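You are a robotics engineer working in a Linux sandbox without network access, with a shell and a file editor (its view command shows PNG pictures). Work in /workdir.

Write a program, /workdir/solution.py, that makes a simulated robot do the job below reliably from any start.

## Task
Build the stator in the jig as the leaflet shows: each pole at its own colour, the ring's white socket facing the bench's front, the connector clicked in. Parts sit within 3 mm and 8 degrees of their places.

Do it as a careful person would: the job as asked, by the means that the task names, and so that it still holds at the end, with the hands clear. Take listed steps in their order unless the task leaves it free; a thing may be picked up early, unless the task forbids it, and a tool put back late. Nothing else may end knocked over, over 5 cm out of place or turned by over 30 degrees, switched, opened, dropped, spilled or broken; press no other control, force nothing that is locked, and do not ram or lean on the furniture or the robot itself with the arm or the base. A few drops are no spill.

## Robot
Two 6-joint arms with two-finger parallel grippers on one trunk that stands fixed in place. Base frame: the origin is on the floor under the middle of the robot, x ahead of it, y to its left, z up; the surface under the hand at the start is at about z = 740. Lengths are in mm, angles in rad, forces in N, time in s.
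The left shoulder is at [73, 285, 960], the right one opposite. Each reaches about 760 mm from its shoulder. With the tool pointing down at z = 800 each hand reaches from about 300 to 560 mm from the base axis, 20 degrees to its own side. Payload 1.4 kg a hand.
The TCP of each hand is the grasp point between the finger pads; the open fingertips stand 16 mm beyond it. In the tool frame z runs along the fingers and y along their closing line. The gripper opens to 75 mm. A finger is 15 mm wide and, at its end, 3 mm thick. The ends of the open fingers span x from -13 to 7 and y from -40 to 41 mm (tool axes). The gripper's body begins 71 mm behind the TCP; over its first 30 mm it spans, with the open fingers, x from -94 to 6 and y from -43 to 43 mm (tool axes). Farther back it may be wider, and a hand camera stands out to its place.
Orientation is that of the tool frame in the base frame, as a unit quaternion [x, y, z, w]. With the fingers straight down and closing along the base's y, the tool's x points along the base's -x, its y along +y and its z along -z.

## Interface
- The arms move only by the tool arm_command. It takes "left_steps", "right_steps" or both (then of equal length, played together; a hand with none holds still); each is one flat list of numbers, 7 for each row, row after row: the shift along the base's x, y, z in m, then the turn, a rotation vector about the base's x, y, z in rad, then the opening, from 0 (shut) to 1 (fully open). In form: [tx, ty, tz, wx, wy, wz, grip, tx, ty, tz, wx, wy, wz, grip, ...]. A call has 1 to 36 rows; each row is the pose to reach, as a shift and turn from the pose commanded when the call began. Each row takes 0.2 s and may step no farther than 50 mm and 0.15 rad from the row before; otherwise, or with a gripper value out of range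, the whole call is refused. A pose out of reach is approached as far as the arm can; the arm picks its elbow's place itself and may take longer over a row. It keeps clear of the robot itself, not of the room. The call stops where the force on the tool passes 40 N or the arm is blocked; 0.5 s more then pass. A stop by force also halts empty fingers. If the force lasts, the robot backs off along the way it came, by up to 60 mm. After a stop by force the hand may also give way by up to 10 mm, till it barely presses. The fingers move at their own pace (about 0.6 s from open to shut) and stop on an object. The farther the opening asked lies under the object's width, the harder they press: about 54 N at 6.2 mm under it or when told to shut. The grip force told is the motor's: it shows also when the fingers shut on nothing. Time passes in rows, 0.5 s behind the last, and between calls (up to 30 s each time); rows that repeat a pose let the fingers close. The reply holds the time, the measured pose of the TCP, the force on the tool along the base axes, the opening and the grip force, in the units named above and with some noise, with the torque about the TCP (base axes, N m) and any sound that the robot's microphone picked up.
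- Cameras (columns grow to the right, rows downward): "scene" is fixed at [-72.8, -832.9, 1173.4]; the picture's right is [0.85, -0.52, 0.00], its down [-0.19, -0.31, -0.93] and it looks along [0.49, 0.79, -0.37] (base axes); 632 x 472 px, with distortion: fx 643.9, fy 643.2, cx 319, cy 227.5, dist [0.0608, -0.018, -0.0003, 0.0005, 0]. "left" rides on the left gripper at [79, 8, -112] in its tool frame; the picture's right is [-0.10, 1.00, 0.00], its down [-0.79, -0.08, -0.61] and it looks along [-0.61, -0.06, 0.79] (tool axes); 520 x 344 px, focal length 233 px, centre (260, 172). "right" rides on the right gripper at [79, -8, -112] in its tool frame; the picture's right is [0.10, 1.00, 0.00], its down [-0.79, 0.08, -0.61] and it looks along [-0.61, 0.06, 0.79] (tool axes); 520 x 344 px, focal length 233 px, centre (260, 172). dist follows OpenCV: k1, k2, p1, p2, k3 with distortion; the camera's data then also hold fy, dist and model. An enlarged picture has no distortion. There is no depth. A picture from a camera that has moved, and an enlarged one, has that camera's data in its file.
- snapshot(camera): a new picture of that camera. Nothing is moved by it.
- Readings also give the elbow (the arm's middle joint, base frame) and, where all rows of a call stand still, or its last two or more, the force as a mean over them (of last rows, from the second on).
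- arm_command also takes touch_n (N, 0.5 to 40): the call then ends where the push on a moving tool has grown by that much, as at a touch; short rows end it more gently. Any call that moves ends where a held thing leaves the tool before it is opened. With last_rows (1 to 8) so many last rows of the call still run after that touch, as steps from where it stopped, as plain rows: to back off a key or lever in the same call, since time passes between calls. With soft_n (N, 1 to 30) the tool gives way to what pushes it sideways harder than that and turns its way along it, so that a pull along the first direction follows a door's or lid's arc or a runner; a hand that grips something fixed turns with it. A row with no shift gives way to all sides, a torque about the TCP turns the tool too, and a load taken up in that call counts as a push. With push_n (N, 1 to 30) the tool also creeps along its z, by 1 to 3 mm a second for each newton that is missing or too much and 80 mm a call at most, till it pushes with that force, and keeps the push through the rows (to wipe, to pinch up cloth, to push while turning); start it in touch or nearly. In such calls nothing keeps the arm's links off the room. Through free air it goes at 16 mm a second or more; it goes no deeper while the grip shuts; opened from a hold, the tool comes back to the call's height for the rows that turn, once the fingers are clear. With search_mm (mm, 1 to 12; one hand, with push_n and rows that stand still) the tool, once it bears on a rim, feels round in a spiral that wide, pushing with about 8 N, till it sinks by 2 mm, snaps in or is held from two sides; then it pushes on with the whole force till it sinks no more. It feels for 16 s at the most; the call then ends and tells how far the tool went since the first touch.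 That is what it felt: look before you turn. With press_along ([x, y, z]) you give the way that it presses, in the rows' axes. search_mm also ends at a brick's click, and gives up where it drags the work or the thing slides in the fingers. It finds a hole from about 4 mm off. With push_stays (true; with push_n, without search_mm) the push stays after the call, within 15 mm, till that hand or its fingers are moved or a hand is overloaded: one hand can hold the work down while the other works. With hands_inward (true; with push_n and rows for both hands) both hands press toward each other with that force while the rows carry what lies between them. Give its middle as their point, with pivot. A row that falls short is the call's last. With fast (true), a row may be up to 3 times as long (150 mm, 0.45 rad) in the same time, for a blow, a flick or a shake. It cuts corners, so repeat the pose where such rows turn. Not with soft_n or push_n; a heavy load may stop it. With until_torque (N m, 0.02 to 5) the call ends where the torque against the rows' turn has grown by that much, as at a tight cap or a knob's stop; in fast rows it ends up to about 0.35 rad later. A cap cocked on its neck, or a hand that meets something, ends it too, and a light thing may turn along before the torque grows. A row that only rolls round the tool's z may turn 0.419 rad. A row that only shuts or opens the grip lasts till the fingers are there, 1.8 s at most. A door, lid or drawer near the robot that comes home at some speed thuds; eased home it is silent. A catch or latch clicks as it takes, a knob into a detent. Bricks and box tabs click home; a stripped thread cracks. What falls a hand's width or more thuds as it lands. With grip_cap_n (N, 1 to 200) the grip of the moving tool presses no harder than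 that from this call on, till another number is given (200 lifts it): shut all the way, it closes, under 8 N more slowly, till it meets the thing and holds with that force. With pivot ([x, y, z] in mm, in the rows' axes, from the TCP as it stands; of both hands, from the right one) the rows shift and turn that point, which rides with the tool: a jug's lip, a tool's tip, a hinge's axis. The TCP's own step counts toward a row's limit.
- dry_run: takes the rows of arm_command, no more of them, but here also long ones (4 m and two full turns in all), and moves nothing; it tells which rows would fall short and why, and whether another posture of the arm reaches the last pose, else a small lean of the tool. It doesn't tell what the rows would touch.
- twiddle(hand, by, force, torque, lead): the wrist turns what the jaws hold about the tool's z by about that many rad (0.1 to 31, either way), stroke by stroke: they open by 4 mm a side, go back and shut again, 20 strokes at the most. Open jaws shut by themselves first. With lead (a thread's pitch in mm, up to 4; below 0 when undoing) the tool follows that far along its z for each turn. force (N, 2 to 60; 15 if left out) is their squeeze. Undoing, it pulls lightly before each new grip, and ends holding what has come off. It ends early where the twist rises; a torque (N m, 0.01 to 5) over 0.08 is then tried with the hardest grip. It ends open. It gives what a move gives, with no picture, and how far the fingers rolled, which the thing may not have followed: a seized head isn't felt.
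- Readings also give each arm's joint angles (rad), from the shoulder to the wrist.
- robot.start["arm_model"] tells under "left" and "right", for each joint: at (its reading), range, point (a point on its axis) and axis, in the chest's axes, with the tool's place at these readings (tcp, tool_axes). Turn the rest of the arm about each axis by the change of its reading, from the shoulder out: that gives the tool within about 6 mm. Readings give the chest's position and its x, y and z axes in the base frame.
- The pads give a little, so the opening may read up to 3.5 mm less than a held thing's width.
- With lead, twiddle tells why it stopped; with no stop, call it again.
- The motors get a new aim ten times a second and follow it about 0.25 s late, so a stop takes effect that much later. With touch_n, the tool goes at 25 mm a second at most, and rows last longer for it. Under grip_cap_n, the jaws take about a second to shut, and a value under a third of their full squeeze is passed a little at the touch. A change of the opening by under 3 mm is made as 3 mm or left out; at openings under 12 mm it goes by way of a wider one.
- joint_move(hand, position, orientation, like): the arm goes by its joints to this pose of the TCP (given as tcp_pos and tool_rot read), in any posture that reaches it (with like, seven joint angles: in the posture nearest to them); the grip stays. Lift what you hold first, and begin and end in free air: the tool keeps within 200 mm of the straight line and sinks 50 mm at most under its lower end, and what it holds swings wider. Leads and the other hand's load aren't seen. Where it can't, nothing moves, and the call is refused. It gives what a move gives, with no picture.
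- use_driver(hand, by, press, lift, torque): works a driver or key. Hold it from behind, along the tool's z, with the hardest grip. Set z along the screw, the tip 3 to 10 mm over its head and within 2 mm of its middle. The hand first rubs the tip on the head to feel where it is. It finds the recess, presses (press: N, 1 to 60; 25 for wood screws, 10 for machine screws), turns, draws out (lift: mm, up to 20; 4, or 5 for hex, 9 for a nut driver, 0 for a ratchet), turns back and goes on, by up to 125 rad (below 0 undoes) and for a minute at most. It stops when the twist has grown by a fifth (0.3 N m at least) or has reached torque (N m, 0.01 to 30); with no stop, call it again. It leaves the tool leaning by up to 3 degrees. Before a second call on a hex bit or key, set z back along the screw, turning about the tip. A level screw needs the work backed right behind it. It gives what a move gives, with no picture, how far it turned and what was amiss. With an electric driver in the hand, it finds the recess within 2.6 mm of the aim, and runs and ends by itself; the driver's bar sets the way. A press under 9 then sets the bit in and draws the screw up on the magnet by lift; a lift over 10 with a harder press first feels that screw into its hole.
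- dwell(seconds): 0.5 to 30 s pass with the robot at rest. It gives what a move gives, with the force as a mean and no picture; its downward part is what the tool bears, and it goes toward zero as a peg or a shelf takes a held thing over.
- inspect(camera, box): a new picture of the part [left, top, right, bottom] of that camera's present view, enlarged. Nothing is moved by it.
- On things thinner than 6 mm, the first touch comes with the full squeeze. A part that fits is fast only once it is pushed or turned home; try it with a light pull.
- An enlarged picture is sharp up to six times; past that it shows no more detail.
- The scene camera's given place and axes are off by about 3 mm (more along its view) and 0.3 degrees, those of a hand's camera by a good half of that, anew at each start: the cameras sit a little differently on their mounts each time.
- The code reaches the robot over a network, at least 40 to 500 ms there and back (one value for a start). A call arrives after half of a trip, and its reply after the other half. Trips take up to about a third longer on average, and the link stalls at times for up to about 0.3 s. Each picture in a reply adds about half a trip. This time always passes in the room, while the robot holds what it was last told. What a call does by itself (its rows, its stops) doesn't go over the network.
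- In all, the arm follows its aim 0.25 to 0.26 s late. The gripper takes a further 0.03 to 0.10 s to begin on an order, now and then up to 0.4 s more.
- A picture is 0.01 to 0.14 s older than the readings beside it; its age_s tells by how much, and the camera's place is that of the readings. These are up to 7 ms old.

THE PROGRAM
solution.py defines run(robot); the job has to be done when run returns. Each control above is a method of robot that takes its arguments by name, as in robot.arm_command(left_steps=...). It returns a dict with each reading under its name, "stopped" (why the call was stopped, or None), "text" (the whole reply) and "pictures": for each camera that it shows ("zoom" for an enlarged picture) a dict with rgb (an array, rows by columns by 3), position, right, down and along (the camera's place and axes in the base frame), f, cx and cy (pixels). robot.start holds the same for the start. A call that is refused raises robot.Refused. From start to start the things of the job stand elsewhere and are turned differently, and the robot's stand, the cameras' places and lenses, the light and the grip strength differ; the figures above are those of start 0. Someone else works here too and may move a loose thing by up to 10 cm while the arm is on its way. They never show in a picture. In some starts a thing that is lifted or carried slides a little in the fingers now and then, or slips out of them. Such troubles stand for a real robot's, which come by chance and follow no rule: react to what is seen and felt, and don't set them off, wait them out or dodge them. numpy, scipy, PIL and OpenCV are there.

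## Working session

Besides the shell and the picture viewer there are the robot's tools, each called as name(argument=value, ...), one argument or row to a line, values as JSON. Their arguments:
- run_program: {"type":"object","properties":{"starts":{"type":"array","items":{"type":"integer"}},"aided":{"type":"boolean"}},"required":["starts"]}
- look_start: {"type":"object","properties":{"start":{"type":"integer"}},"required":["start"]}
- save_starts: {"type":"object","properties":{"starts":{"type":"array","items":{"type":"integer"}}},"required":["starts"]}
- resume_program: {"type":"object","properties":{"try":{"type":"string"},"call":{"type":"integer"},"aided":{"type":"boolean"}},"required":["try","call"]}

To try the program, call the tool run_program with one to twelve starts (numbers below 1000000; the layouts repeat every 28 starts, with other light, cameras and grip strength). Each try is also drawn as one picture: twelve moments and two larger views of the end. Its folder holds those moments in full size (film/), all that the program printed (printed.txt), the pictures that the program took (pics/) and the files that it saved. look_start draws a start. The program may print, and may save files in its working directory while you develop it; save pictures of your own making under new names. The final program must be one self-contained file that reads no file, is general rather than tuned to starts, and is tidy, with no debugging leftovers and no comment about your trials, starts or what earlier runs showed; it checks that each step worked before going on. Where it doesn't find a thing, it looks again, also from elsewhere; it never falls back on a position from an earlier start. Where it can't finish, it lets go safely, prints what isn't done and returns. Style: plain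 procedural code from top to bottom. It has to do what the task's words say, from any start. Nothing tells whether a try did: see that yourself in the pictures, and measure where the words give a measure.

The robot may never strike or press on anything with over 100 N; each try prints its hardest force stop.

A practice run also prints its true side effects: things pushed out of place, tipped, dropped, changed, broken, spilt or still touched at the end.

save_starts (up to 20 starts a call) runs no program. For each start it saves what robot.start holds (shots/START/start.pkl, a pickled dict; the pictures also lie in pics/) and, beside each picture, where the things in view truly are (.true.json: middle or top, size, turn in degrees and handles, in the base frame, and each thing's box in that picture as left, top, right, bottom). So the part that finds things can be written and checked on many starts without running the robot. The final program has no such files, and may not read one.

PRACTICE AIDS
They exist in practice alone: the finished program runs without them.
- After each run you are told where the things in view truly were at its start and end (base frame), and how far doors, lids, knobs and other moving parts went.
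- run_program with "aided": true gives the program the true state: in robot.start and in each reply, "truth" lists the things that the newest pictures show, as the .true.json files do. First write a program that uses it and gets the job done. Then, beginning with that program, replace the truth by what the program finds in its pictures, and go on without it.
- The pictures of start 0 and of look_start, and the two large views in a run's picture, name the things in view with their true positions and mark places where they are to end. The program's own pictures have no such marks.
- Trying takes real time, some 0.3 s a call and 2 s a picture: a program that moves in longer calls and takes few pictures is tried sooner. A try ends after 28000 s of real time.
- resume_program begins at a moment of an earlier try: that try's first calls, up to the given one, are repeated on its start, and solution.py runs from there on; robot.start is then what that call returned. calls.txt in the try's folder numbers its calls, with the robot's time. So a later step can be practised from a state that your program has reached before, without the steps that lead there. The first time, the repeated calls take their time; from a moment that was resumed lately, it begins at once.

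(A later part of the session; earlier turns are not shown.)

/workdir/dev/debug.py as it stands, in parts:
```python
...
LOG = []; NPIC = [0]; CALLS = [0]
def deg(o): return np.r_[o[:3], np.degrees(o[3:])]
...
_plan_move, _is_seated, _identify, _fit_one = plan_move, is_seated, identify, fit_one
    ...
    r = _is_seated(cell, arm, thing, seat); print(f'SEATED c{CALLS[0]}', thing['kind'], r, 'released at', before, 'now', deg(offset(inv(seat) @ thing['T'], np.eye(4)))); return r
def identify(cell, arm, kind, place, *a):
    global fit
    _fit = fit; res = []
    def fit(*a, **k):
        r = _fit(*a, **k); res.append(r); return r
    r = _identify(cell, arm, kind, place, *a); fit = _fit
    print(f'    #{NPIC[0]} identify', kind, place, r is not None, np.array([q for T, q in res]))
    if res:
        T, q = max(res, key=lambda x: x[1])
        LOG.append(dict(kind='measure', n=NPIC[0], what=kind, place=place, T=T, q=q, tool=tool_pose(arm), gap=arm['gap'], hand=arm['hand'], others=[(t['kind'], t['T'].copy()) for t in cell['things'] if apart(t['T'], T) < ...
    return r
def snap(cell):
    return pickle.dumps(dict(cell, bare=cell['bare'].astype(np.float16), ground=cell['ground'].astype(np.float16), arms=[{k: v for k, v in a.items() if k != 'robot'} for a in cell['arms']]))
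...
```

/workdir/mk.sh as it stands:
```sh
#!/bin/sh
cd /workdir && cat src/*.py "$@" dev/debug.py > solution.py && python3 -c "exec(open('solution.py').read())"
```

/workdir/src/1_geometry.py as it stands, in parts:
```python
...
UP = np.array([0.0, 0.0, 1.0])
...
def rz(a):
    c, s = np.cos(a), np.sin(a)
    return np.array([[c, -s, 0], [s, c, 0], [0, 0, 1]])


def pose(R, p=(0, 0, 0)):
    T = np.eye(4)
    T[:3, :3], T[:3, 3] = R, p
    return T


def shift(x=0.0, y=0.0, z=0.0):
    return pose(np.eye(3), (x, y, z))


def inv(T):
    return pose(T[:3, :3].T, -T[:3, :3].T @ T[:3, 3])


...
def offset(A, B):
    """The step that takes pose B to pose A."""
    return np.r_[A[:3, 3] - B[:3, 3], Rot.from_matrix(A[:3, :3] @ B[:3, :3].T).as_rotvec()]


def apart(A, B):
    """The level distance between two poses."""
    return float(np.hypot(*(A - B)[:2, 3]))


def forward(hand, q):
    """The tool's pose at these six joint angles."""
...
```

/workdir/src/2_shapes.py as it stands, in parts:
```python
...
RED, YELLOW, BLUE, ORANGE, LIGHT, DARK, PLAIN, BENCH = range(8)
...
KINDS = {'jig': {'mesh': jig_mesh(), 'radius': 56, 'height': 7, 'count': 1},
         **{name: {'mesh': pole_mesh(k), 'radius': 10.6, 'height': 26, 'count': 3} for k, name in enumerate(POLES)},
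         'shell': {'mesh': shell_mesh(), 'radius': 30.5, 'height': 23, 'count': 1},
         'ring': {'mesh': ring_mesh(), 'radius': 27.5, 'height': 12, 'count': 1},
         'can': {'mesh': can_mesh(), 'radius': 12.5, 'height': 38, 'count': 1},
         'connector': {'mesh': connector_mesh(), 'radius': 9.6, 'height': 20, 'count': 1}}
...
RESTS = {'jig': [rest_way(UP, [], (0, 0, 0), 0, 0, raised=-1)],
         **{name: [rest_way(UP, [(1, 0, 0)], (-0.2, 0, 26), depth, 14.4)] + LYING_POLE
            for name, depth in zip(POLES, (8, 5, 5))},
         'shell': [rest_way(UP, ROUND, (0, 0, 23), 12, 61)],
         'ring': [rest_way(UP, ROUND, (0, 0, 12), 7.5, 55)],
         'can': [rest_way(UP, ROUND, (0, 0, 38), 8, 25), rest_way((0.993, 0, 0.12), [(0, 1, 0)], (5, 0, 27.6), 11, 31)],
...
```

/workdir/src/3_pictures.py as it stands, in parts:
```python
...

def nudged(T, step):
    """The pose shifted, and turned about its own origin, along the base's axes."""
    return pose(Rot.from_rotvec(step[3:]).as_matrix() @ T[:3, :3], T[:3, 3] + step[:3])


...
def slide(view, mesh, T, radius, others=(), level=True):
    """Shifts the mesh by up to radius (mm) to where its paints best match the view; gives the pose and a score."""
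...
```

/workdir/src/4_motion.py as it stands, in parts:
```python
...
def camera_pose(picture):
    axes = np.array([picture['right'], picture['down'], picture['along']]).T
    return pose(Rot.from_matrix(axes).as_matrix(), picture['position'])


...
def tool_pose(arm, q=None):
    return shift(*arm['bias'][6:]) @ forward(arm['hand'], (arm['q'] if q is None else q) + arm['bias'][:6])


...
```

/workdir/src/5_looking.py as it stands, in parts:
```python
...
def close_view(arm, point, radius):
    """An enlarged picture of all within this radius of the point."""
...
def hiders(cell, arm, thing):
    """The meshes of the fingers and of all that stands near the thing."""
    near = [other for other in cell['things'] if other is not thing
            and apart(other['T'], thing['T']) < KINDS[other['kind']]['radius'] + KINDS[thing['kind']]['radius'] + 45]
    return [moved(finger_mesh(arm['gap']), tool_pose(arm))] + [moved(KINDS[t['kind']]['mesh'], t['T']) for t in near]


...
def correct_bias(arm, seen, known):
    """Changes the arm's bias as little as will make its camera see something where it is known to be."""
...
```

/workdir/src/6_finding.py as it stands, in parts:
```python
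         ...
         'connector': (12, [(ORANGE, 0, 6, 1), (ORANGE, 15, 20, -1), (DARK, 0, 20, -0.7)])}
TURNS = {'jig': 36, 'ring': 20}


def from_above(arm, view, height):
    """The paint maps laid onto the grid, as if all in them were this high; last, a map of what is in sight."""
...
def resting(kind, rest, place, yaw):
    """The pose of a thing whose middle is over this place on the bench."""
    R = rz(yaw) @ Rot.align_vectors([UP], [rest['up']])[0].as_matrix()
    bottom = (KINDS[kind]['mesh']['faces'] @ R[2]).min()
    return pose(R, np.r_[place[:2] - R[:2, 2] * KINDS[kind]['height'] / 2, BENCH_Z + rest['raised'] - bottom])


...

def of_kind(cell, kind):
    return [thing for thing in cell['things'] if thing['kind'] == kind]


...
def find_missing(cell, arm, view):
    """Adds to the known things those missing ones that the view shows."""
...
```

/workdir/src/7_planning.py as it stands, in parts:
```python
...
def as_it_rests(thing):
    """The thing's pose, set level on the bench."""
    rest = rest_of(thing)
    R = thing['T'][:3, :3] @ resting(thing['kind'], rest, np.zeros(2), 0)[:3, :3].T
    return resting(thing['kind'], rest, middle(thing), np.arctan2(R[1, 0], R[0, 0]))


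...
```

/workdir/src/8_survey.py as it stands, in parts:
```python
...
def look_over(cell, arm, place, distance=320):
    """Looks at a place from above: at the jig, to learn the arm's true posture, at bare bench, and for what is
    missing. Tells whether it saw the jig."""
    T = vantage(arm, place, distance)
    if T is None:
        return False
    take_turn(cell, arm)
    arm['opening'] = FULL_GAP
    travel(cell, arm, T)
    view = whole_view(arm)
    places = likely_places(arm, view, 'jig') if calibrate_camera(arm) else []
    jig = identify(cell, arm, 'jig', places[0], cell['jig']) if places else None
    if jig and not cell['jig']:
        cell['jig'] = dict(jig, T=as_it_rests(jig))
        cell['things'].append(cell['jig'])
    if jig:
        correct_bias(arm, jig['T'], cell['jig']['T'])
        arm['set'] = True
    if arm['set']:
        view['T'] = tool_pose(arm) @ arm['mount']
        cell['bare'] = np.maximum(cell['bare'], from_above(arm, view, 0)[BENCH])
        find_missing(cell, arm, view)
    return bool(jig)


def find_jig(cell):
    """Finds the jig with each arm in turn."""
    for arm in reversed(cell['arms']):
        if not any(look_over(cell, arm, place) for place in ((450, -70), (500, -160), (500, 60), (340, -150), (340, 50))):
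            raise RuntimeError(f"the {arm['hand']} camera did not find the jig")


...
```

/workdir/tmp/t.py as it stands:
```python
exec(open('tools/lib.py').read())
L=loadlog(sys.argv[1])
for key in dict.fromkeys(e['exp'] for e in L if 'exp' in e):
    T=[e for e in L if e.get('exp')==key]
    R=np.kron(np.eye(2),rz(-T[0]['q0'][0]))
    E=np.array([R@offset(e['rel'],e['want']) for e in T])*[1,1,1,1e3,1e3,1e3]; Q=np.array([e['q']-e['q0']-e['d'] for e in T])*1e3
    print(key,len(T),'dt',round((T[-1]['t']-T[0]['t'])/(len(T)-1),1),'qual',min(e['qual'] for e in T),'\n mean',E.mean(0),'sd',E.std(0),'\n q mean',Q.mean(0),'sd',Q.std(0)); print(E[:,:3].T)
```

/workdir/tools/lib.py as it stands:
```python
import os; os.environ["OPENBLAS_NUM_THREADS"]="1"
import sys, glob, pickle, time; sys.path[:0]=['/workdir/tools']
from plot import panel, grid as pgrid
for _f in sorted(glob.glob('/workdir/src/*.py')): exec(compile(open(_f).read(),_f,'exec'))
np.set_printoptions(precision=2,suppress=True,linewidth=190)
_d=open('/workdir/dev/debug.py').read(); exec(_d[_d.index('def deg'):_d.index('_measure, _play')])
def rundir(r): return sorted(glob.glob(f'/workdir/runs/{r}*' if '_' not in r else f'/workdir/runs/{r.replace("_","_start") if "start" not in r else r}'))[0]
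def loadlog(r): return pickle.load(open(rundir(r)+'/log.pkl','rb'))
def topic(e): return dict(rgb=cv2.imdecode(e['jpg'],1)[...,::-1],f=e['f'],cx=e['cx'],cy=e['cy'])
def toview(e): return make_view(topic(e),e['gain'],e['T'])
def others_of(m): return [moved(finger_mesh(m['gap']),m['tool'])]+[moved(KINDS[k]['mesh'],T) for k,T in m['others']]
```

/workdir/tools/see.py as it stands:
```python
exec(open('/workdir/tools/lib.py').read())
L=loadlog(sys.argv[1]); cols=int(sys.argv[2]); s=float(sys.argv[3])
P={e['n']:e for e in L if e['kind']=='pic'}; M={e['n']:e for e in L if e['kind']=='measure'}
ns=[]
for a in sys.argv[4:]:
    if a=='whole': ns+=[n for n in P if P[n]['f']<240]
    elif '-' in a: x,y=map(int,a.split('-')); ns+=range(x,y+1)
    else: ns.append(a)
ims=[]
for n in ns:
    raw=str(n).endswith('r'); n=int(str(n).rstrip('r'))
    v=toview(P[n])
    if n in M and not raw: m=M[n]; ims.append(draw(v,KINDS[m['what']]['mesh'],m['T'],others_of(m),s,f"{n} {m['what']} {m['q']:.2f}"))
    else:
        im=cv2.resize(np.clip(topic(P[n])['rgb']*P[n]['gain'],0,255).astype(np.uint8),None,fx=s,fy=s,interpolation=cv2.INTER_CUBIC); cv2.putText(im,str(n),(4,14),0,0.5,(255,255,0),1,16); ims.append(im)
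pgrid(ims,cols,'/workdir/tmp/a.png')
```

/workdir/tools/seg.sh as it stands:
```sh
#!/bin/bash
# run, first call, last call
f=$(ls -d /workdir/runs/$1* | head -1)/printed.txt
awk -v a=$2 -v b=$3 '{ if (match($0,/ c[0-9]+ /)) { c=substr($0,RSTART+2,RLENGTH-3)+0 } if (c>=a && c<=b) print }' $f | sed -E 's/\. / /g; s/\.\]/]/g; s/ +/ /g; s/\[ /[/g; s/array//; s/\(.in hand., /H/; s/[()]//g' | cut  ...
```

View /workdir/tmp/a.png

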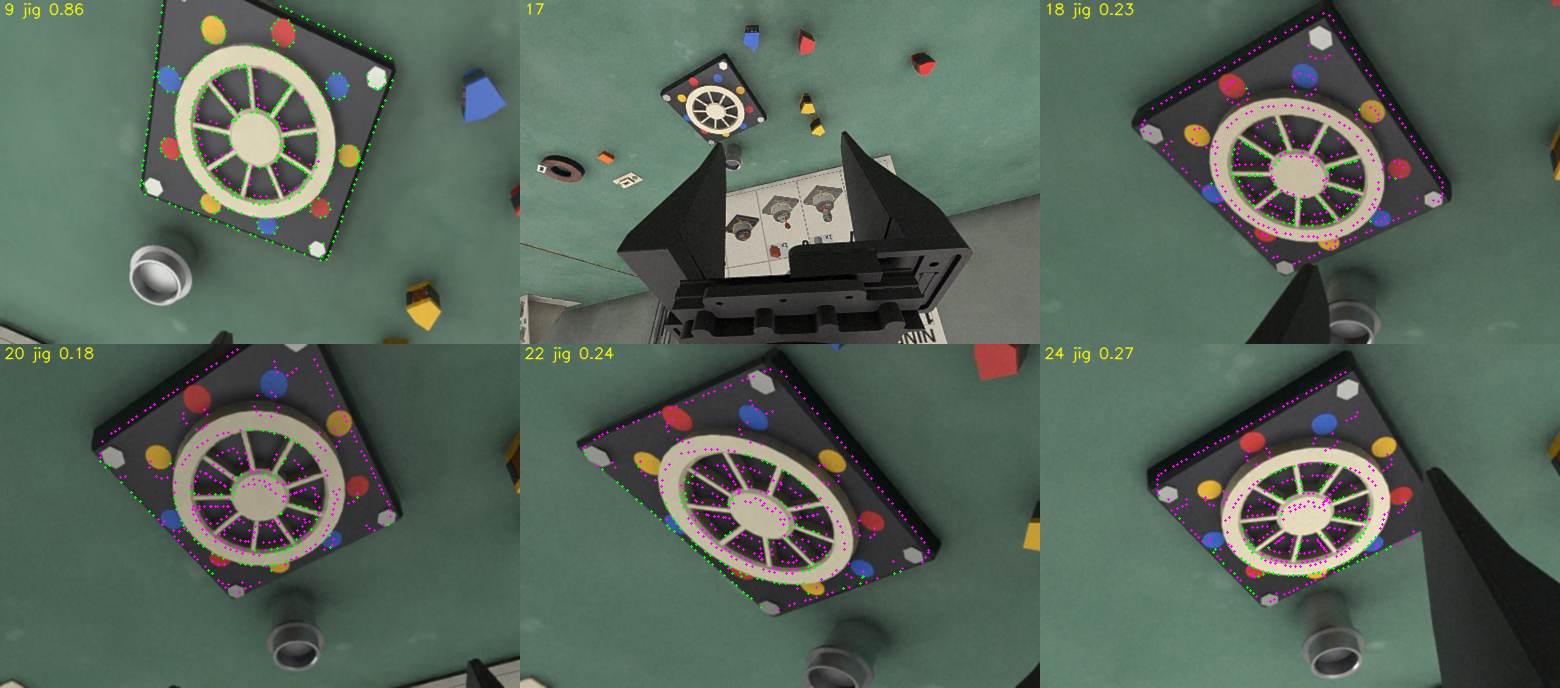

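```bash
cd /workdir && python3 - <<'E'
import re
p='src/6_finding.py'; s=open(p).read()
a=s.index('def identify'); b=s.index('def of_kind')
s=s[:a]+'''def best_fit(view, mesh, guesses, doubt, others):
    """The best pose of the mesh that any of the guesses leads to, and how well it fits."""
    slid = sorted((slide(view, mesh, T, 14, others) for T in guesses), key=lambda guess: -guess[1])
    fits = [fit([view], mesh, T, doubt, others, (6, 5, 3, 2)) for T, score in slid[:3] if score > 0.15]
    return max(fits, key=lambda found: found[1], default=(None, 0.0))


def identify_jig(cell, arm, place):
    """Looks closely for the jig near the place, whose distance is in doubt; gives its pose, or None."""
    view, known = close_view(arm, place, 80), cell['jig']
    yaws = np.arctan2(known['T'][1, 0], known['T'][0, 0]) + np.array([-0.1, 0, 0.1]) if known else np.arange(0, 6.28, 0.14)
    guesses = [shift(*(place - view['T'][:3, 3]) * farther) @ resting('jig', RESTS['jig'][0], place, yaw)
               for yaw in yaws for farther in (-0.12, -0.06, 0, 0.06, 0.12)]
    T, quality = best_fit(view, KINDS['jig']['mesh'], guesses, [10, 10, 10, 0.05, 0.05, 0.1],
                          hiders(cell, arm, known or {'kind': 'jig', 'T': shift(*place)}))
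    return T if quality > 0.55 else None


def identify(cell, arm, kind, place):
    """Looks closely for a part of this kind near the place, resting in any way; gives it, or None."""
    view = close_view(arm, place, KINDS[kind]['radius'] + 22)
    others, found = hiders(cell, arm, {'kind': kind, 'T': shift(*place)}), []
    for rest in RESTS[kind]:
        turns = 1 if kind in ('shell', 'can') and rest['up'] is UP else 20 if kind == 'ring' else 14
        guesses = [resting(kind, rest, place, yaw) for yaw in np.arange(turns) * 2 * np.pi / turns]
        found.append(best_fit(view, KINDS[kind]['mesh'], guesses, [10, 10, 3, 0.03, 0.03, 0.3], others))
        if found[-1][1] > 0.7 and kind != 'connector':
            break
    T, quality = max(found, key=lambda one: one[1])
    return {'kind': kind, 'T': T, 'seat': None} if quality > 0.55 else None


'''+s[b:]
s=s.replace("TURNS = {'jig': 36, 'ring': 20}\n","")
open(p,'w').write(s)
p='src/8_survey.py'; s=open(p).read()
a=s.index("    jig = identify(cell"); b=s.index("def find_jig")
s=s[:a]+'''    seen = identify_jig(cell, arm, places[0]) if places else None
    if seen is not None:
        if not cell['jig']:
            cell['jig'] = {'kind': 'jig', 'T': as_it_rests({'kind': 'jig', 'T': seen}), 'seat': None}
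            cell['things'].append(cell['jig'])
        correct_bias(arm, seen, cell['jig']['T'])
        arm['set'] = True
    if arm['set']:
        view['T'] = tool_pose(arm) @ arm['mount']
        cell['bare'] = np.maximum(cell['bare'], from_above(arm, view, 0)[BENCH])
        find_missing(cell, arm, view)
    return seen is not None


'''+s[b:]
open(p,'w').write(s)
p='src/3_pictures.py'; s=open(p).read()
a=s.index('def nudged'); b=s.index('def fit(')
open(p,'w').write(s[:a]+s[b:])
p='dev/debug.py'; s=open(p).read()
a=s.index('def identify('); b=s.index('def snap')
s=s[:a]+'''_identify_jig, _best_fit = identify_jig, best_fit
RES = []
def best_fit(*a):
    r = _best_fit(*a); RES.append(r); return r
def note(cell, arm, kind, place, r):
    print(f'    #{NPIC[0]} identify', kind, place, r is not None, np.array([q for T, q in RES]))
    T, q = max(RES, key=lambda x: x[1]); RES.clear()
    if T is not None:
        LOG.append(dict(kind='measure', n=NPIC[0], what=kind, place=place, T=T, q=q, tool=tool_pose(arm), gap=arm['gap'], hand=arm['hand'], joints=arm['q'].copy(), bias=arm['bias'].copy(), others=[(t['kind'], t['T'].copy()) for t in cell['things'] if apart(t['T'], T) < 160 and not (kind == 'jig' == t['kind'])]))
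    return r
def identify(cell, arm, kind, place): return note(cell, arm, kind, place, _identify(cell, arm, kind, place))
def identify_jig(cell, arm, place): return note(cell, arm, 'jig', place, _identify_jig(cell, arm, place))
'''+s[b:]
open(p,'w').write(s)
E
./mk.sh dev/e15.py
```

```text
(no output)
```

run_program(
  starts=[0],
)

```text
start 0: the program ran to its end; ended at 224 s after 319 calls; force stops 0; side effects: none; picture: runs/019_start0/film.png
truly, at the start (base frame, mm): red wound pole middle [336.0, -44.0, 753.0], turned -153.0 degrees; yellow wound pole middle [537.0, -32.0, 753.0], turned -158.0 degrees; blue wound pole middle [392.0, -54.0, 753.0], turned 45.0 degrees; red wound pole middle [424.0, -6.0, 753.0], turned -121.0 degrees; yellow wound pole middle [495.0, -32.0, 753.0], turned -24.0 degrees; blue wound pole middle [267.0, -2.0, 753.0], turned -157.0 degrees; red wound pole middle [511.0, 107.0, 753.0], turned 165.0 degrees; yellow wound pole middle [307.0, 7.0, 753.0], turned 156.0 degrees; blue wound pole middle [355.0, 59.0, 753.0], turned -150.0 degrees; stator shell middle [268.0, -348.0, 751.0], turned 92.0 degrees; bus ring middle [422.0, -430.0, 749.0], turned -69.0 degrees; rotor can middle [525.0, -169.0, 759.0], turned 154.0 degrees; phase connector middle [439.0, -352.0, 744.0], turned -173.0 degrees
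truly, at the end (base frame, mm): red wound pole middle [336.0, -44.0, 753.0], turned -153.0 degrees; yellow wound pole middle [537.0, -32.0, 753.0], turned -158.0 degrees; blue wound pole middle [392.0, -54.0, 753.0], turned 45.0 degrees; red wound pole middle [424.0, -6.0, 753.0], turned -121.0 degrees; yellow wound pole middle [495.0, -32.0, 753.0], turned -24.0 degrees; blue wound pole middle [267.0, -2.0, 753.0], turned -157.0 degrees; red wound pole middle [511.0, 107.0, 753.0], turned 165.0 degrees; yellow wound pole middle [307.0, 7.0, 753.0], turned 156.0 degrees; blue wound pole middle [355.0, 59.0, 753.0], turned -150.0 degrees; stator shell middle [268.0, -348.0, 751.0], turned 92.0 degrees; bus ring middle [422.0, -430.0, 749.0], turned -69.0 degrees; rotor can middle [525.0, -169.0, 759.0], turned 154.0 degrees; phase connector middle [439.0, -352.0, 744.0], turned -173.0 degrees; nine-pole stator leaflet middle [726.0, -166.0, 873.0], turned -100.0 degrees
   move c3 t=5.1 left rows 20 to [ 219.34  433.86 1002.64] err [ -5. -11.   8.  -7.  -5.  -2.] [-0.2  -0.51  0.08] gap 75.0
   move c7 t=8.6 right rows 11 to [ 219.3  -435.43 1004.99] err [-0. -9. -3. -1.  5. -2.] [-0.24 -1.05  2.42] gap 75.0
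   move c11 t=13.6 right rows 19 to [431.55 -77.54 936.03] err [-1.  9. -9. 10.  1.  5.] [-0.41 -0.76 -1.59] gap 75.0
    #9 identify jig [ 446. -132.  760.] True [0.87]
    #10 identify red pole [426.  -2. 764.] True [1.]
    #11 identify red pole [516. 112. 764.] True [0.91]
    #12 identify yellow pole [540. -28. 764.] True [1.]
    #13 identify yellow pole [500. -28. 764.] True [0.94]
    #14 identify blue pole [396. -46. 764.] True [0.85]
    #15 identify blue pole [362.  66. 764.] True [0.95]
    #16 identify can [ 522. -162.  773.] True [0.88]
   move c22 t=23.6 right rows 18 to [ 226.6  -424.4  1002.27] err [ 4. -4.  6. -7.  0.  2.] [ 0.74  0.52 -0.79] gap 75.0
   move c23 t=29.2 left rows 23 to [406.84 -54.36 927.82] err [ -0.  14. -10. -18.  -5.  -2.] [ 4.61 -3.76 -3.73] gap 75.0
    #18 identify jig [ 456. -172.  760.] True [0.87]
    #19 identify shell [658.  80. 763.] False [0.]
    #20 identify ring [ 416. -416.  752.] True [0.98]
    #21 identify connector [ 432. -336.  752.] True [0.27 0.92 0.35]
   move c29 t=34.9 left rows 12 to [ 442.33 -128.24  808.67] err [ -1.  -0.  13. -10.  -2.   5.] [-0.16  0.15 -3.18] gap 75.0
    #22 jig q=0.23 [ 24.46 -12.01  -4.34   0.57  -0.25   0.09] 
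    #23 jig q=0.12 [-2.9  -2.6   3.   -0.05 -0.06 -0.09] 
left [-0.88  1.38  0.34  1.01 -0.   -0.05]
   move c174 t=129.5 left rows 32 to [ 210.19  427.61 1001.97] err [-2. -9.  1.  9.  2.  5.] [-1.75 -2.18  1.58] gap 75.0
   move c175 t=134.9 right rows 22 to [ 444.68 -132.71  810.22] err [ 1.  9. -3.  5. -4. -2.] [-2.    0.45 -2.78] gap 75.0
    #66 jig q=0.86 [-0.77 -0.35 -1.01 -0.05  0.35  0.18] 
    #67 jig q=0.86 [-0.02  0.01 -0.02 -0.01  0.05 -0.  ] 
right [ 0.4   0.87  1.35  0.89 -0.01 -0.01]
   move c319 t=224.3 right rows 8 to [ 441.67 -133.46  824.44] err [ 2.  3.  2.  1. -2. -0.] [-1.4   0.65 -1.36] gap 75.0
wall 162 cpu 16 calls 319
```

```bash
cd /workdir && python3 tmp/t.py 019
```

```text
('left', 0) 14 dt 1.8 qual 0.0825 
 mean [-2.38 -0.08  0.74  2.62  1.84  4.46] sd [3.39 1.69 3.8  1.99 7.44 1.83] 
 q mean [  0.4  -15.45  24.77  -8.38  -3.44  -1.86] sd [ 1.07 11.89 25.06 13.44  1.81  1.58]
[[-5.3   0.41 -3.74  3.16  1.21 -3.8  -4.08 -8.6  -1.54 -5.15 -3.39 -0.79 -5.27  3.56]
 [-1.27  0.08 -1.25  2.84 -1.41 -0.93 -1.57 -1.66  4.07 -1.36  1.11  0.41 -0.69  0.5 ]
 [ 0.58  5.4   0.97  3.58 -0.2  -0.74 -1.98 -4.47  4.06 -0.12 -2.53  4.77 -6.43  7.4 ]]
('left', 1) 14 dt 1.8 qual 0.0725 
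 mean [-4.28  0.72 -1.14  1.97  8.1   3.88] sd [3.8  1.34 4.54 1.95 9.1  1.9 ] 
 q mean [ 0.43 -9.69 21.06 -3.35 -2.88 -1.24] sd [ 0.9   8.38 22.71 12.66  2.3   1.25]
[[-8.86 -3.67 -1.02 -2.14 -1.95 -8.88 -5.52 -8.11  2.34 -5.67  2.91 -4.95 -9.2  -5.17]
 [ 0.86  0.02  0.8   2.6   2.66  1.48 -0.59  0.42  0.84 -1.81 -0.05  2.61 -1.24  1.48]
 [-5.97  3.61  0.65  0.75  2.82 -9.24  0.36 -7.07  2.79  4.54  4.4  -6.23 -3.86 -3.5 ]]
('left', 2) 14 dt 2.5 qual 0.0675 
 mean [-4.92 -0.55 -2.75  0.02  8.43 -1.87] sd [ 4.15  1.46  3.8   2.09 13.67  2.46] 
 q mean [-0.42 -9.35 26.13 -8.71  0.49  2.76] sd [ 0.9   7.81 21.85 12.41  2.19  1.91]
[[ -1.02  -1.78  -1.76  -6.65  -5.72  -9.25 -15.49  -0.97  -7.41   0.79  -3.48  -2.36  -7.57  -6.27]
 [  0.65  -0.15   0.01  -0.12  -0.88  -1.83   0.17   2.5   -0.26   0.63  -0.72  -1.71  -2.13  -3.83]
 [ -2.28   0.53  -2.83  -7.16  -1.86   0.67 -10.63  -0.57  -9.41  -0.19  -2.18  -5.44   1.14   1.65]]
('right', 0) 14 dt 1.8 qual 0.83 
 mean [-0.02 -1.06  1.96  3.1  -1.57  1.37] sd [0.82 0.42 0.79 1.55 3.33 2.05] 
 q mean [-0.04 -2.55 -2.27  3.18 -2.78 -3.27] sd [1.23 1.89 1.39 2.28 1.61 1.71]
[[ 1.08  0.8  -0.26  0.37  0.55 -0.94 -0.93  0.5  -0.9   0.19 -1.46  0.02  1.34 -0.65]
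 [-1.15 -1.14 -1.08 -1.23 -1.36 -1.48 -0.88 -0.51 -1.45 -1.03 -0.97  0.11 -1.62 -0.99]
 [ 1.64  3.01  1.49  3.03  2.99  0.99  1.42  3.09  1.12  1.96  1.71  1.44  2.65  0.94]]
('right', 1) 14 dt 1.8 qual 0.8225 
 mean [-0.71 -0.12  1.7   2.55  0.45  3.65] sd [1.14 0.27 1.13 1.76 5.36 1.97] 
 q mean [-0.44 -2.24 -0.12  2.99 -2.37 -3.37] sd [0.96 2.62 0.82 2.63 1.76 1.82]
[[ 0.26 -0.34 -1.25 -1.21 -2.56 -1.36 -1.18 -0.16 -1.45  0.51  1.73 -0.42 -2.61  0.03]
 [-0.49  0.03 -0.3   0.14  0.32 -0.31  0.35  0.01 -0.18 -0.61 -0.28 -0.22 -0.16  0.02]
 [ 2.52  2.35  1.32  0.86 -0.44  0.4   1.86  2.83  0.36  2.72  3.89  2.32  1.13  1.72]]
('right', 2) 14 dt 2.6 qual 0.825 
 mean [-0.39 -0.21  1.78  1.   -1.65  0.47] sd [1.33 0.28 1.19 1.59 6.55 1.75] 
 q mean [-0.72 -3.1   1.88  0.11 -0.6  -0.06] sd [0.82 3.46 0.82 3.47 1.6  1.86]
[[ 0.4  -1.08  0.21 -0.02  0.96 -2.95  1.61 -0.68  0.7  -1.19  0.07  0.34 -0.62 -3.22]
 [-0.44  0.2   0.22  0.23 -0.56 -0.16 -0.53 -0.03 -0.25 -0.64 -0.21 -0.38 -0.31 -0.08]
 [ 2.49  1.73  1.53  1.93  2.63 -0.31  3.86  2.04  2.43  1.04  1.89  2.62  2.07 -1.02]]
```

```bash
cd /workdir && python3 tools/see.py 019 3 1 18 22 23; cat > tmp/t2.py <<'E'
exec(open('tools/lib.py').read())
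for r in ('019','012'):
    L=loadlog(r)
    M=[e for e in L if e['kind']=='measure' and 'bias' in e and e['hand']=='left']
    for e in M[:6]+M[6::40]: print(r,e['n'],e['what'],e['bias']*np.r_[[1e3]*6,1,1,1],e['joints'])
E
python3 tmp/t2.py
```

```text
Traceback (most recent call last):
  File "/workdir/tools/see.py", line 3, in <module>
    P={e['n']:e for e in L if e['kind']=='pic'}; M={e['n']:e for e in L if e['kind']=='measure'}
                              ~^^^^^^^^
KeyError: 'kind'
Traceback (most recent call last):
  File "/workdir/tmp/t2.py", line 4, in <module>
    M=[e for e in L if e['kind']=='measure' and 'bias' in e and e['hand']=='left']
                       ~^^^^^^^^
KeyError: 'kind'
```

View /workdir/tmp/a.png

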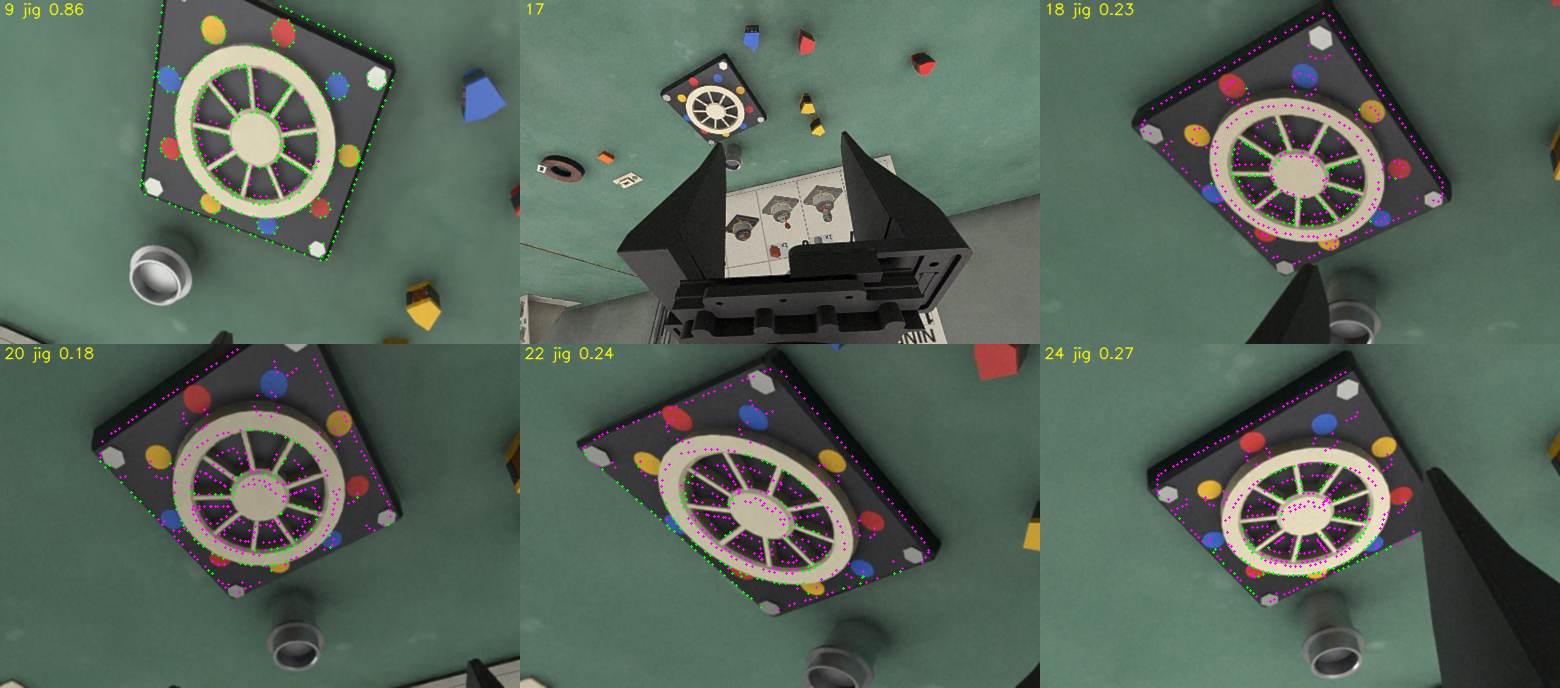

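```bash
cd /workdir && sed -i "s|def loadlog(r): return pickle.load(open(rundir(r)+'/log.pkl','rb'))|def loadlog(r): return [{'kind':None,**e} for e in pickle.load(open(rundir(r)+'/log.pkl','rb'))]|" tools/lib.py; python3 tools/see.py 019 3 1 18 22 23; python3 tmp/t2.py
```

```text
019 18 jig [0. 0. 0. 0. 0. 0. 0. 0. 0.] [-0.8   0.9   0.72  1.26 -0.11 -0.41]
019 20 ring [27.35 13.45  4.41 52.15 -1.27 38.28  7.16 -1.62  0.35] [-0.8   0.9   0.72  1.26 -0.11 -0.41]
019 21 connector [27.35 13.45  4.41 52.15 -1.27 38.28  7.16 -1.62  0.35] [-0.8   0.9   0.72  1.26 -0.11 -0.41]
019 22 jig [27.35 13.45  4.41 52.15 -1.27 38.28  7.16 -1.62  0.35] [-0.88  1.33  0.35  1.05 -0.   -0.04]
019 23 jig [27.35 13.45  4.41 52.15 -1.27 38.28  7.16 -1.62  0.35] [-0.88  1.33  0.35  1.05 -0.   -0.04]
012 117 red pole [22.74 20.59 -4.69 54.46 -6.81 31.51 12.4  -5.48  0.71] [-0.45  0.99  1.01  1.12 -0.33 -1.77]
012 118 red pole [22.74 20.59 -4.69 54.46 -6.81 31.51 12.4  -5.48  0.71] [-0.46  1.    1.08  1.08 -0.34 -1.78]
012 119 red pole [22.74 20.59 -4.69 54.46 -6.81 31.51 12.4  -5.48  0.71] [-0.46  1.02  1.09  1.05 -0.34 -1.78]
012 120 red pole [22.74 20.59 -4.69 54.46 -6.81 31.51 12.4  -5.48  0.71] [-0.46  1.02  1.09  1.04 -0.34 -1.78]
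012 121 red pole [22.74 20.59 -4.69 54.46 -6.81 31.51 12.4  -5.48  0.71] [-0.46  1.01  1.08  1.07 -0.34 -1.78]
012 122 jig [22.74 20.59 -4.69 54.46 -6.81 31.51 12.4  -5.48  0.71] [-0.84  1.16  0.62  0.95 -0.1  -0.29]
012 123 red pole [19.96 16.86  0.72 58.19  1.36 27.6   6.18  0.91  0.5 ] [-0.84  1.16  0.62  0.95 -0.1  -0.29]
012 163 red pole [12.93 19.36  4.24 60.29  5.57 18.7   1.72  4.47  0.29] [-0.83  1.32  0.34  1.06 -0.09 -0.28]
012 268 jig [24.79 19.53 -6.46 70.19  8.52 33.87  7.41 -0.    0.53] [-0.92  0.98  1.09  0.44 -0.02 -0.02]
012 389 blue pole [24.71 20.93 -5.18 68.38  9.84 33.13  7.16  0.3   0.49] [-0.67  0.41  2.27 -0.09  0.2   0.35]
012 429 jig [14.33 23.79 -3.9  50.12  7.65 26.06  0.74  8.14  0.04] [-0.98  1.32  0.31  1.05 -0.39 -0.72]
```

View /workdir/tmp/a.png

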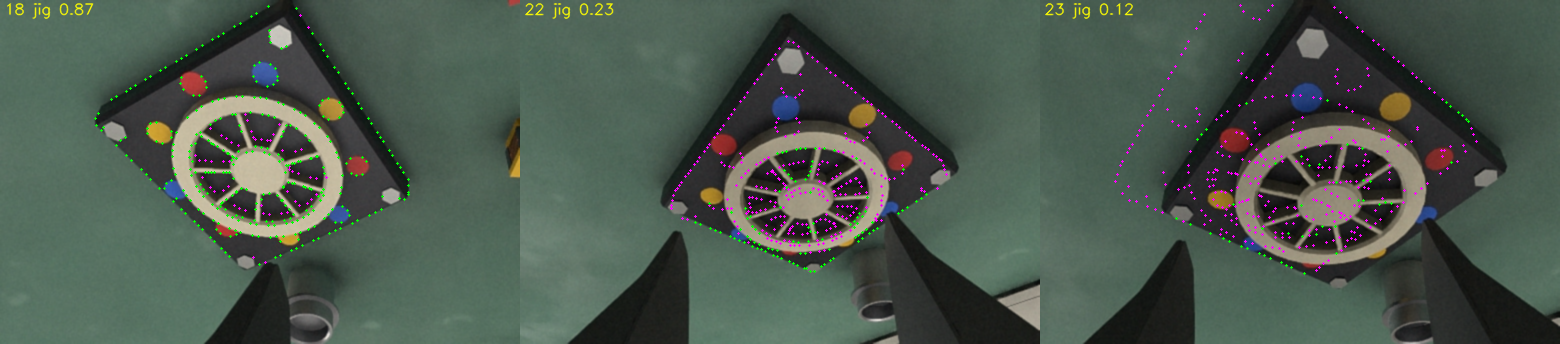

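```bash
cd /workdir && cat > tmp/t2.py <<'E'
exec(open('tools/lib.py').read())
L=loadlog('019')
P={e['n']:e for e in L if e['kind']=='pic'}; M={e['n']:e for e in L if e['kind']=='measure'}
m=M[22]; v=toview(P[22]); mesh=KINDS['jig']['mesh']
T,s=slide(v,mesh,m['T0'],25,others_of(m),False)
T,q=fit([v],mesh,T,[10]*3+[.05]*3,others_of(m),(10,8,4,2)); print(q,deg(offset(T,m['T0'])))
print(M[9]['T'].round(3),M[18]['T'].round(3),m['T0'].round(3),sep='\n')
# residual of 18 after correction
b=M[20]['bias']; T18=shift(*b[6:])@forward('left',M[18]['joints']+b[:6])@inv(M[18]['tool'])@M[18]['T']; print(deg(offset(T18,m['T0'])))
print((inv(M[18]['tool'])@P[18]['T']).round(3)); print((inv(M[22]['tool'])@P[22]['T']).round(3))
E
python3 tmp/t2.py
```

```text
0.88 [16.16 -2.94  3.17 -0.32 -1.05 -0.02]
[[   1.      0.02   -0.03  446.77]
 [  -0.02    1.     -0.02 -133.08]
 [   0.03    0.02    1.    755.85]
 [   0.      0.      0.      1.  ]]
[[   1.      0.01   -0.04  446.75]
 [  -0.01    1.      0.06 -161.93]
 [   0.04   -0.06    1.    770.65]
 [   0.      0.      0.      1.  ]]
[[   1.      0.02    0.    446.68]
 [  -0.02    1.      0.   -133.16]
 [   0.      0.      1.    754.  ]
 [   0.      0.      0.      1.  ]]
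[-0.94 -0.04  1.19 -0.09  0.1  -0.02]
[[  -0.1    -0.79   -0.61   77.58]
 [   0.99   -0.08   -0.06    5.87]
 [  -0.     -0.61    0.79 -112.12]
 [   0.      0.      0.      1.  ]]
[[  -0.1    -0.79   -0.61   77.58]
 [   0.99   -0.08   -0.06    5.87]
 [  -0.     -0.61    0.79 -112.12]
 [   0.      0.      0.      1.  ]]
```

```bash
cd /workdir && cat > tmp/t2.py <<'E'
exec(open('tools/lib.py').read())
L=loadlog('012'); J=pose(rz(0.0),(444.5,-140,754))
for h in ('left','right'):
    M=[e for e in L if e['kind']=='measure' and e['what']=='jig' and e['hand']==h and e['q']>0.5 and 'joints' in e]
    last=None
    for m in M:
        true=J@inv(m['T'])@m['tool']; read=forward(h,m['joints']); R=np.kron(np.eye(2),rz(-m['joints'][0]))
        o=deg(R@offset(true,read))
        if last is None or np.abs(o-last)[:3].max()>(1.8 if h=='left' else 2.8): print(h,m['n'],m['joints'],o); last=o
E
python3 tmp/t2.py
```

```text
left 122 [-0.84  1.16  0.62  0.95 -0.1  -0.29] [ -9.94  10.38 -11.69   0.41   4.51   0.76]
left 126 [-0.84  1.25  0.52  0.95 -0.11 -0.3 ] [-13.1    8.21 -12.25   0.23   4.66   0.7 ]
left 130 [-0.83  1.3   0.38  1.   -0.11 -0.28] [-15.95   5.27 -12.95   0.03   4.83   0.79]
left 132 [-0.83  1.3   0.38  1.   -0.11 -0.28] [-13.86   5.37  -8.06  -0.09   4.45   0.75]
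left 160 [-0.84  1.32  0.3   1.06 -0.09 -0.29] [-16.19   6.86 -13.88   0.1    4.63   0.75]
left 162 [-0.83  1.32  0.34  1.06 -0.09 -0.28] [-17.11   4.71 -14.74   0.02   4.9    0.74]
left 166 [-0.84  1.35  0.33  1.02 -0.09 -0.3 ] [-17.5    6.61 -14.89   0.02   4.98   0.8 ]
left 168 [-0.84  1.39  0.27  1.05 -0.09 -0.29] [-16.62  10.87 -13.77   0.45   4.64   0.54]
left 172 [-0.84  1.38  0.31  1.02 -0.09 -0.29] [-18.15   6.45 -14.01   0.1    4.88   0.81]
left 256 [-0.92  0.99  1.    0.54 -0.   -0.03] [ -7.97  13.59 -15.63   0.59   4.84   0.64]
left 260 [-0.92  0.97  1.03  0.54 -0.01 -0.03] [ -8.11  11.6  -15.53   0.56   4.91   0.48]
left 266 [-0.92  0.98  1.1   0.43 -0.02 -0.02] [ -7.77  13.97 -14.96   0.56   4.82   0.64]
left 403 [-0.98  1.32  0.31  1.05 -0.39 -0.72] [-16.1    7.36 -16.18   0.14   4.58   0.48]
left 455 [-0.97  1.38  0.29  1.   -0.4  -0.71] [-16.06  11.43 -15.98   0.31   4.38   0.53]
left 459 [-0.96  1.37  0.37  0.95 -0.4  -0.69] [-16.17   8.54 -15.69   0.14   4.5    0.58]
right 43 [ 0.51  0.65  1.59  0.89 -0.03 -1.04] [ 1.31 -1.27 -1.38 -0.5   1.42  1.27]
right 192 [0.42 0.95 1.16 1.09 0.01 0.27] [ 1.2  -4.92 -1.02 -0.22  1.52  0.92]
right 217 [ 0.35  0.66  1.53  0.76 -0.2  -0.84] [-0.21 -1.77 -2.45 -0.62  1.46  0.94]
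right 315 [ 0.55  1.03  0.96  1.38  0.11 -0.29] [ 2.24 -5.08 -0.94  0.06  1.42  0.84]
right 361 [0.43 0.74 1.38 1.02 0.33 1.68] [-1.72 -2.22 -2.02  0.1   2.21  1.03]
right 469 [ 0.48  0.77  1.4   0.95 -0.   -0.78] [ 1.33 -2.18 -1.7  -0.43  1.58  1.03]
```

```bash
cd /workdir && ls runs/012_start0/pics | head -5; ls runs/012_start0/pics | wc -l; ls runs/019_start0/pics | head -60 | tail -22; tools/seg.sh 012 194 240 150 | head -60
```

```text
000_left.json
000_left.png
000_right.json
000_right.png
000_scene.json
980
022_zoom.json
022_zoom.png
023_zoom.json
023_zoom.png
028_left.json
028_left.png
029_zoom.json
029_zoom.png
030_zoom.json
030_zoom.png
031_zoom.json
031_zoom.png
032_zoom.json
032_zoom.png
035_zoom.json
035_zoom.png
036_zoom.json
036_zoom.png
040_zoom.json
040_zoom.png
043_zoom.json
043_zoom.png
 move c194 t=186.9 left rows 32 to [456.65 -107.44 825.44] err [-1 2 -3 2 1 -0] [-0.57 -0.54 -0.37] gap 13.4
 #122 jig q=0.85 [10.31 -5.27 -0.07 0.14 -0.57 0.11] 
 #123 red pole q=0.86 [0.08 -0.04 -0.03 -0.04 -0.06 -0.08] H[7.97, -0.05, 34.22]
 move c197 t=188.8 left rows 3 to [455.8 -104.81 822.51] err [2 1 10 -6 0 4] [0.09 1.35 -3.28] gap 13.4
 #124 jig q=0.29 [5.03 -2.18 1.42 -0.01 -0.02 -0.09] 
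 #125 red pole q=0.86 [-0.01 0.03 0.01 0.06 0.01 0.05] H[7.99, -0.03, 34.2 ]
 move c200 t=191.2 left rows 5 to [454.11 -108.85 801.35] err [-3 -12 26 -12 0 -2] [-2.05 -0.27 -0.48] gap 13.4
 #126 jig q=0.87 [3.92 -0.38 0.33 0.02 -0.23 0.05] 
 #127 red pole q=0.76 [0.24 -0.04 0.43 -0.33 -1.02 0.28] H[7.63, 0.06, 33.88]
 tap c203 miss [2.88 -4.94 0.43 0.76 0.08 -0.2 ] want [9 0 0 -14 6 12] got [9 0 -28 -5 5 11] gap 13.4
 #128 jig q=0.88 [1.76 0.31 0.7 -0.04 -0.12 0.01] 
 #129 red pole q=0.87 [0.08 -0.07 -0.09 -0.02 -0 -0.12] H[7.56, 0.04, 33.99]
 move c206 t=194.3 left rows 1 to [460.9 -112.43 813.95] err [1 13 -52 22 -3 5] [3.77 -1.93 7 ] gap 13.4
 #130 jig q=0.88 [3.06 -0.46 -0.82 0.07 -0.18 -0.1 ] 
 #131 red pole q=0.84 [0.05 0.03 -0 0.09 -0.08 0.22] H[7.54, 0.09, 34.01]
 #132 jig q=0.58 [-1.62 1.92 -4.98 0.37 0.16 0.04] 
 #133 red pole q=0.87 [0.02 -0.02 -0.02 -0.03 -0.01 -0.08] H[7.52, 0.09, 34.03]
 #134 jig q=0.88 [0.42 -0.56 -0.02 -0.01 0.09 -0.05] 
 #135 red pole q=0.85 [-0.01 0.01 0.01 0.02 -0 0.05] H[7.53, 0.09, 34.02]
 #136 jig q=0.89 [0.05 -0.02 0.02 -0.02 0.02 0.01] 
 #137 red pole q=0.86 [-0 0 0.01 0 -0.02 -0.02] H[7.53, 0.09, 34.01]
 #138 jig q=0.89 [0.01 -0.01 -0.06 -0 0.01 0 ] 
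 #139 red pole q=0.87 [0.01 -0 -0.01 -0 0.03 -0.03] H[7.53, 0.09, 34.02]
 #140 jig q=0.89 [-0.01 0.02 0.04 0.01 -0 -0.01] 
 #141 red pole q=0.87 [0.01 -0.01 -0.01 0 -0.01 -0.04] H[7.52, 0.09, 34.04]
 #142 jig q=0.89 [0 -0.01 -0.01 -0 -0.02 0.01] 
 #143 red pole q=0.86 [-0.01 0 0.01 -0.01 -0 0.08] H[7.52, 0.09, 34.02]
 #144 jig q=0.89 [-0 0.01 0.01 0 0 -0 ] 
 #145 red pole q=0.86 [0 -0 -0 0 -0 -0.02] H[7.52, 0.09, 34.03]
 #146 jig q=0.89 [0.01 -0.02 -0.02 -0.01 -0.01 0 ] 
 #147 red pole q=0.88 [-0 0 0 0.01 -0.01 0.02] H[7.52, 0.09, 34.02]
 #148 jig q=0.89 [-0.02 0.02 0.03 -0 0.01 -0 ] 
 #149 red pole q=0.88 [-0 -0.01 -0 -0.02 0.01 -0.04] H[7.52, 0.09, 34.02]
 #150 jig q=0.88 [-0.01 -0 0.02 -0 0.01 -0.01] 
 #151 red pole q=0.88 [0.01 0 -0.01 0.03 0 0.02] H[7.52, 0.09, 34.04]
 #152 jig q=0.88 [-0.01 0.01 -0.03 0.01 0.01 0.02] 
 #153 red pole q=0.88 [-0.01 0 0.01 -0 0.01 -0 ] H[7.52, 0.09, 34.03]
 #154 jig q=0.89 [0.02 -0.02 0.02 -0.01 -0.02 -0.01] 
 #155 red pole q=0.85 [-0.01 0.01 0.01 -0.01 -0.03 0.03] H[7.53, 0.1 , 34.01]
 #156 jig q=0.89 [-0.01 0.01 -0.02 0.01 0.02 0.01] 
 #157 red pole q=0.87 [-0.01 0 0.01 0.01 0.01 -0.01] H[7.53, 0.1 , 34 ]
 #158 jig q=0.89 [0 0.01 0 -0 -0.01 -0 ] 
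 #159 red pole q=0.88 [0.01 -0 -0.01 0 0.02 -0.02] H[7.53, 0.1 , 34.02]
 tap c237 miss [-2.89 6.04 -5 3.06 -0.59 -0.06] want [0 0 14 6 20 -6] got [-2 25 -87 51 19 -10] gap 13.4
 #160 jig q=0.85 [0.14 -2.6 5.73 -0.23 -0.11 0.04] 
 #161 red pole q=0.84 [-0.02 0.02 0.03 0.01 -0.05 0.02] H[7.54, 0.11, 33.98]
 tap c240 miss [0.98 5.55 -5 3.21 -1.77 -0.08] want [0 0 14 8 4 5] got [3 0 43 2 0 7] gap 13.4
 #162 jig q=0.87 [1.85 0.68 1.75 -0.19 -0.2 0 ] 
 #163 red pole q=0.88 [-0.02 -0.03 -0.01 -0.05 0.09 -0.05] H[7.55, 0.07, 33.99]
```

```bash
cd /workdir && cat > tmp/t2.py <<'E'
exec(open('tools/lib.py').read())
import json
L=loadlog('012'); P={e['n']:e for e in L if e['kind']=='pic'}
files=sorted(glob.glob('runs/012_start0/pics/*.json')); print(files[:8]); print(open(files[10]).read()[:400])
M={e['n']:e for e in L if e['kind']=='measure' and 'joints' in e}
for n in (117,122,126,128,130,160,162,168,256,403,455,459):
    m=M[n]; f=[x for x in files if int(x.split('/')[-1].split('_')[0])==P[n]['call']]
    if not f: print('none',P[n]['call']); continue
    c=json.load(open(f[0])); T=inv(forward('left',m['joints']))@camera_pose(c)
    print(n,m['joints'],T[:3,3],np.degrees(Rot.from_matrix(T[:3,:3]).as_rotvec()))
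E
python3 tmp/t2.py
```

```text
['runs/012_start0/pics/000_left.json', 'runs/012_start0/pics/000_right.json', 'runs/012_start0/pics/000_scene.json', 'runs/012_start0/pics/001_zoom.json', 'runs/012_start0/pics/002_zoom.json', 'runs/012_start0/pics/005_left.json', 'runs/012_start0/pics/006_zoom.json', 'runs/012_start0/pics/007_zoom.json']
{"position": [141.7, -377.9, 1103.3], "right": [0.5646, 0.8252, -0.0191], "down": [0.5762, -0.3774, 0.725], "along": [0.591, -0.4203, -0.6886], "f": 1399.5, "cx": 632.8, "cy": 391.4, "age_s": 0.021}
117 [-0.45  0.99  1.01  1.12 -0.33 -1.77] [ 273.76   46.43 -189.19] [ -2.08 -28.91 125.48]
none 195
none 201
128 [-0.84  1.25  0.49  0.95 -0.11 -0.29] [ -13.42 -101.33 -100.68] [-32.39  16.63  32.05]
none 207
160 [-0.84  1.32  0.3   1.06 -0.09 -0.29] [  80.73   10.99 -107.44] [-29.39 -30.66  92.5 ]
162 [-0.83  1.32  0.34  1.06 -0.09 -0.28] [  72.64    6.81 -112.72] [-30.92 -32.95  91.31]
168 [-0.84  1.39  0.27  1.05 -0.09 -0.29] [  69.13   12.25 -128.38] [-31.03 -32.07  91.69]
none 411
403 [-0.98  1.32  0.31  1.05 -0.39 -0.72] [ 157.98  315.06 -109.42] [  5.26 -65.69 120.85]
455 [-0.97  1.38  0.29  1.   -0.4  -0.71] [  70.1     7.4  -140.89] [-27.43 -31.27  91.85]
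459 [-0.96  1.37  0.37  0.95 -0.4  -0.69] [  62.64    1.91 -152.66] [-27.63 -32.07  89.87]
```

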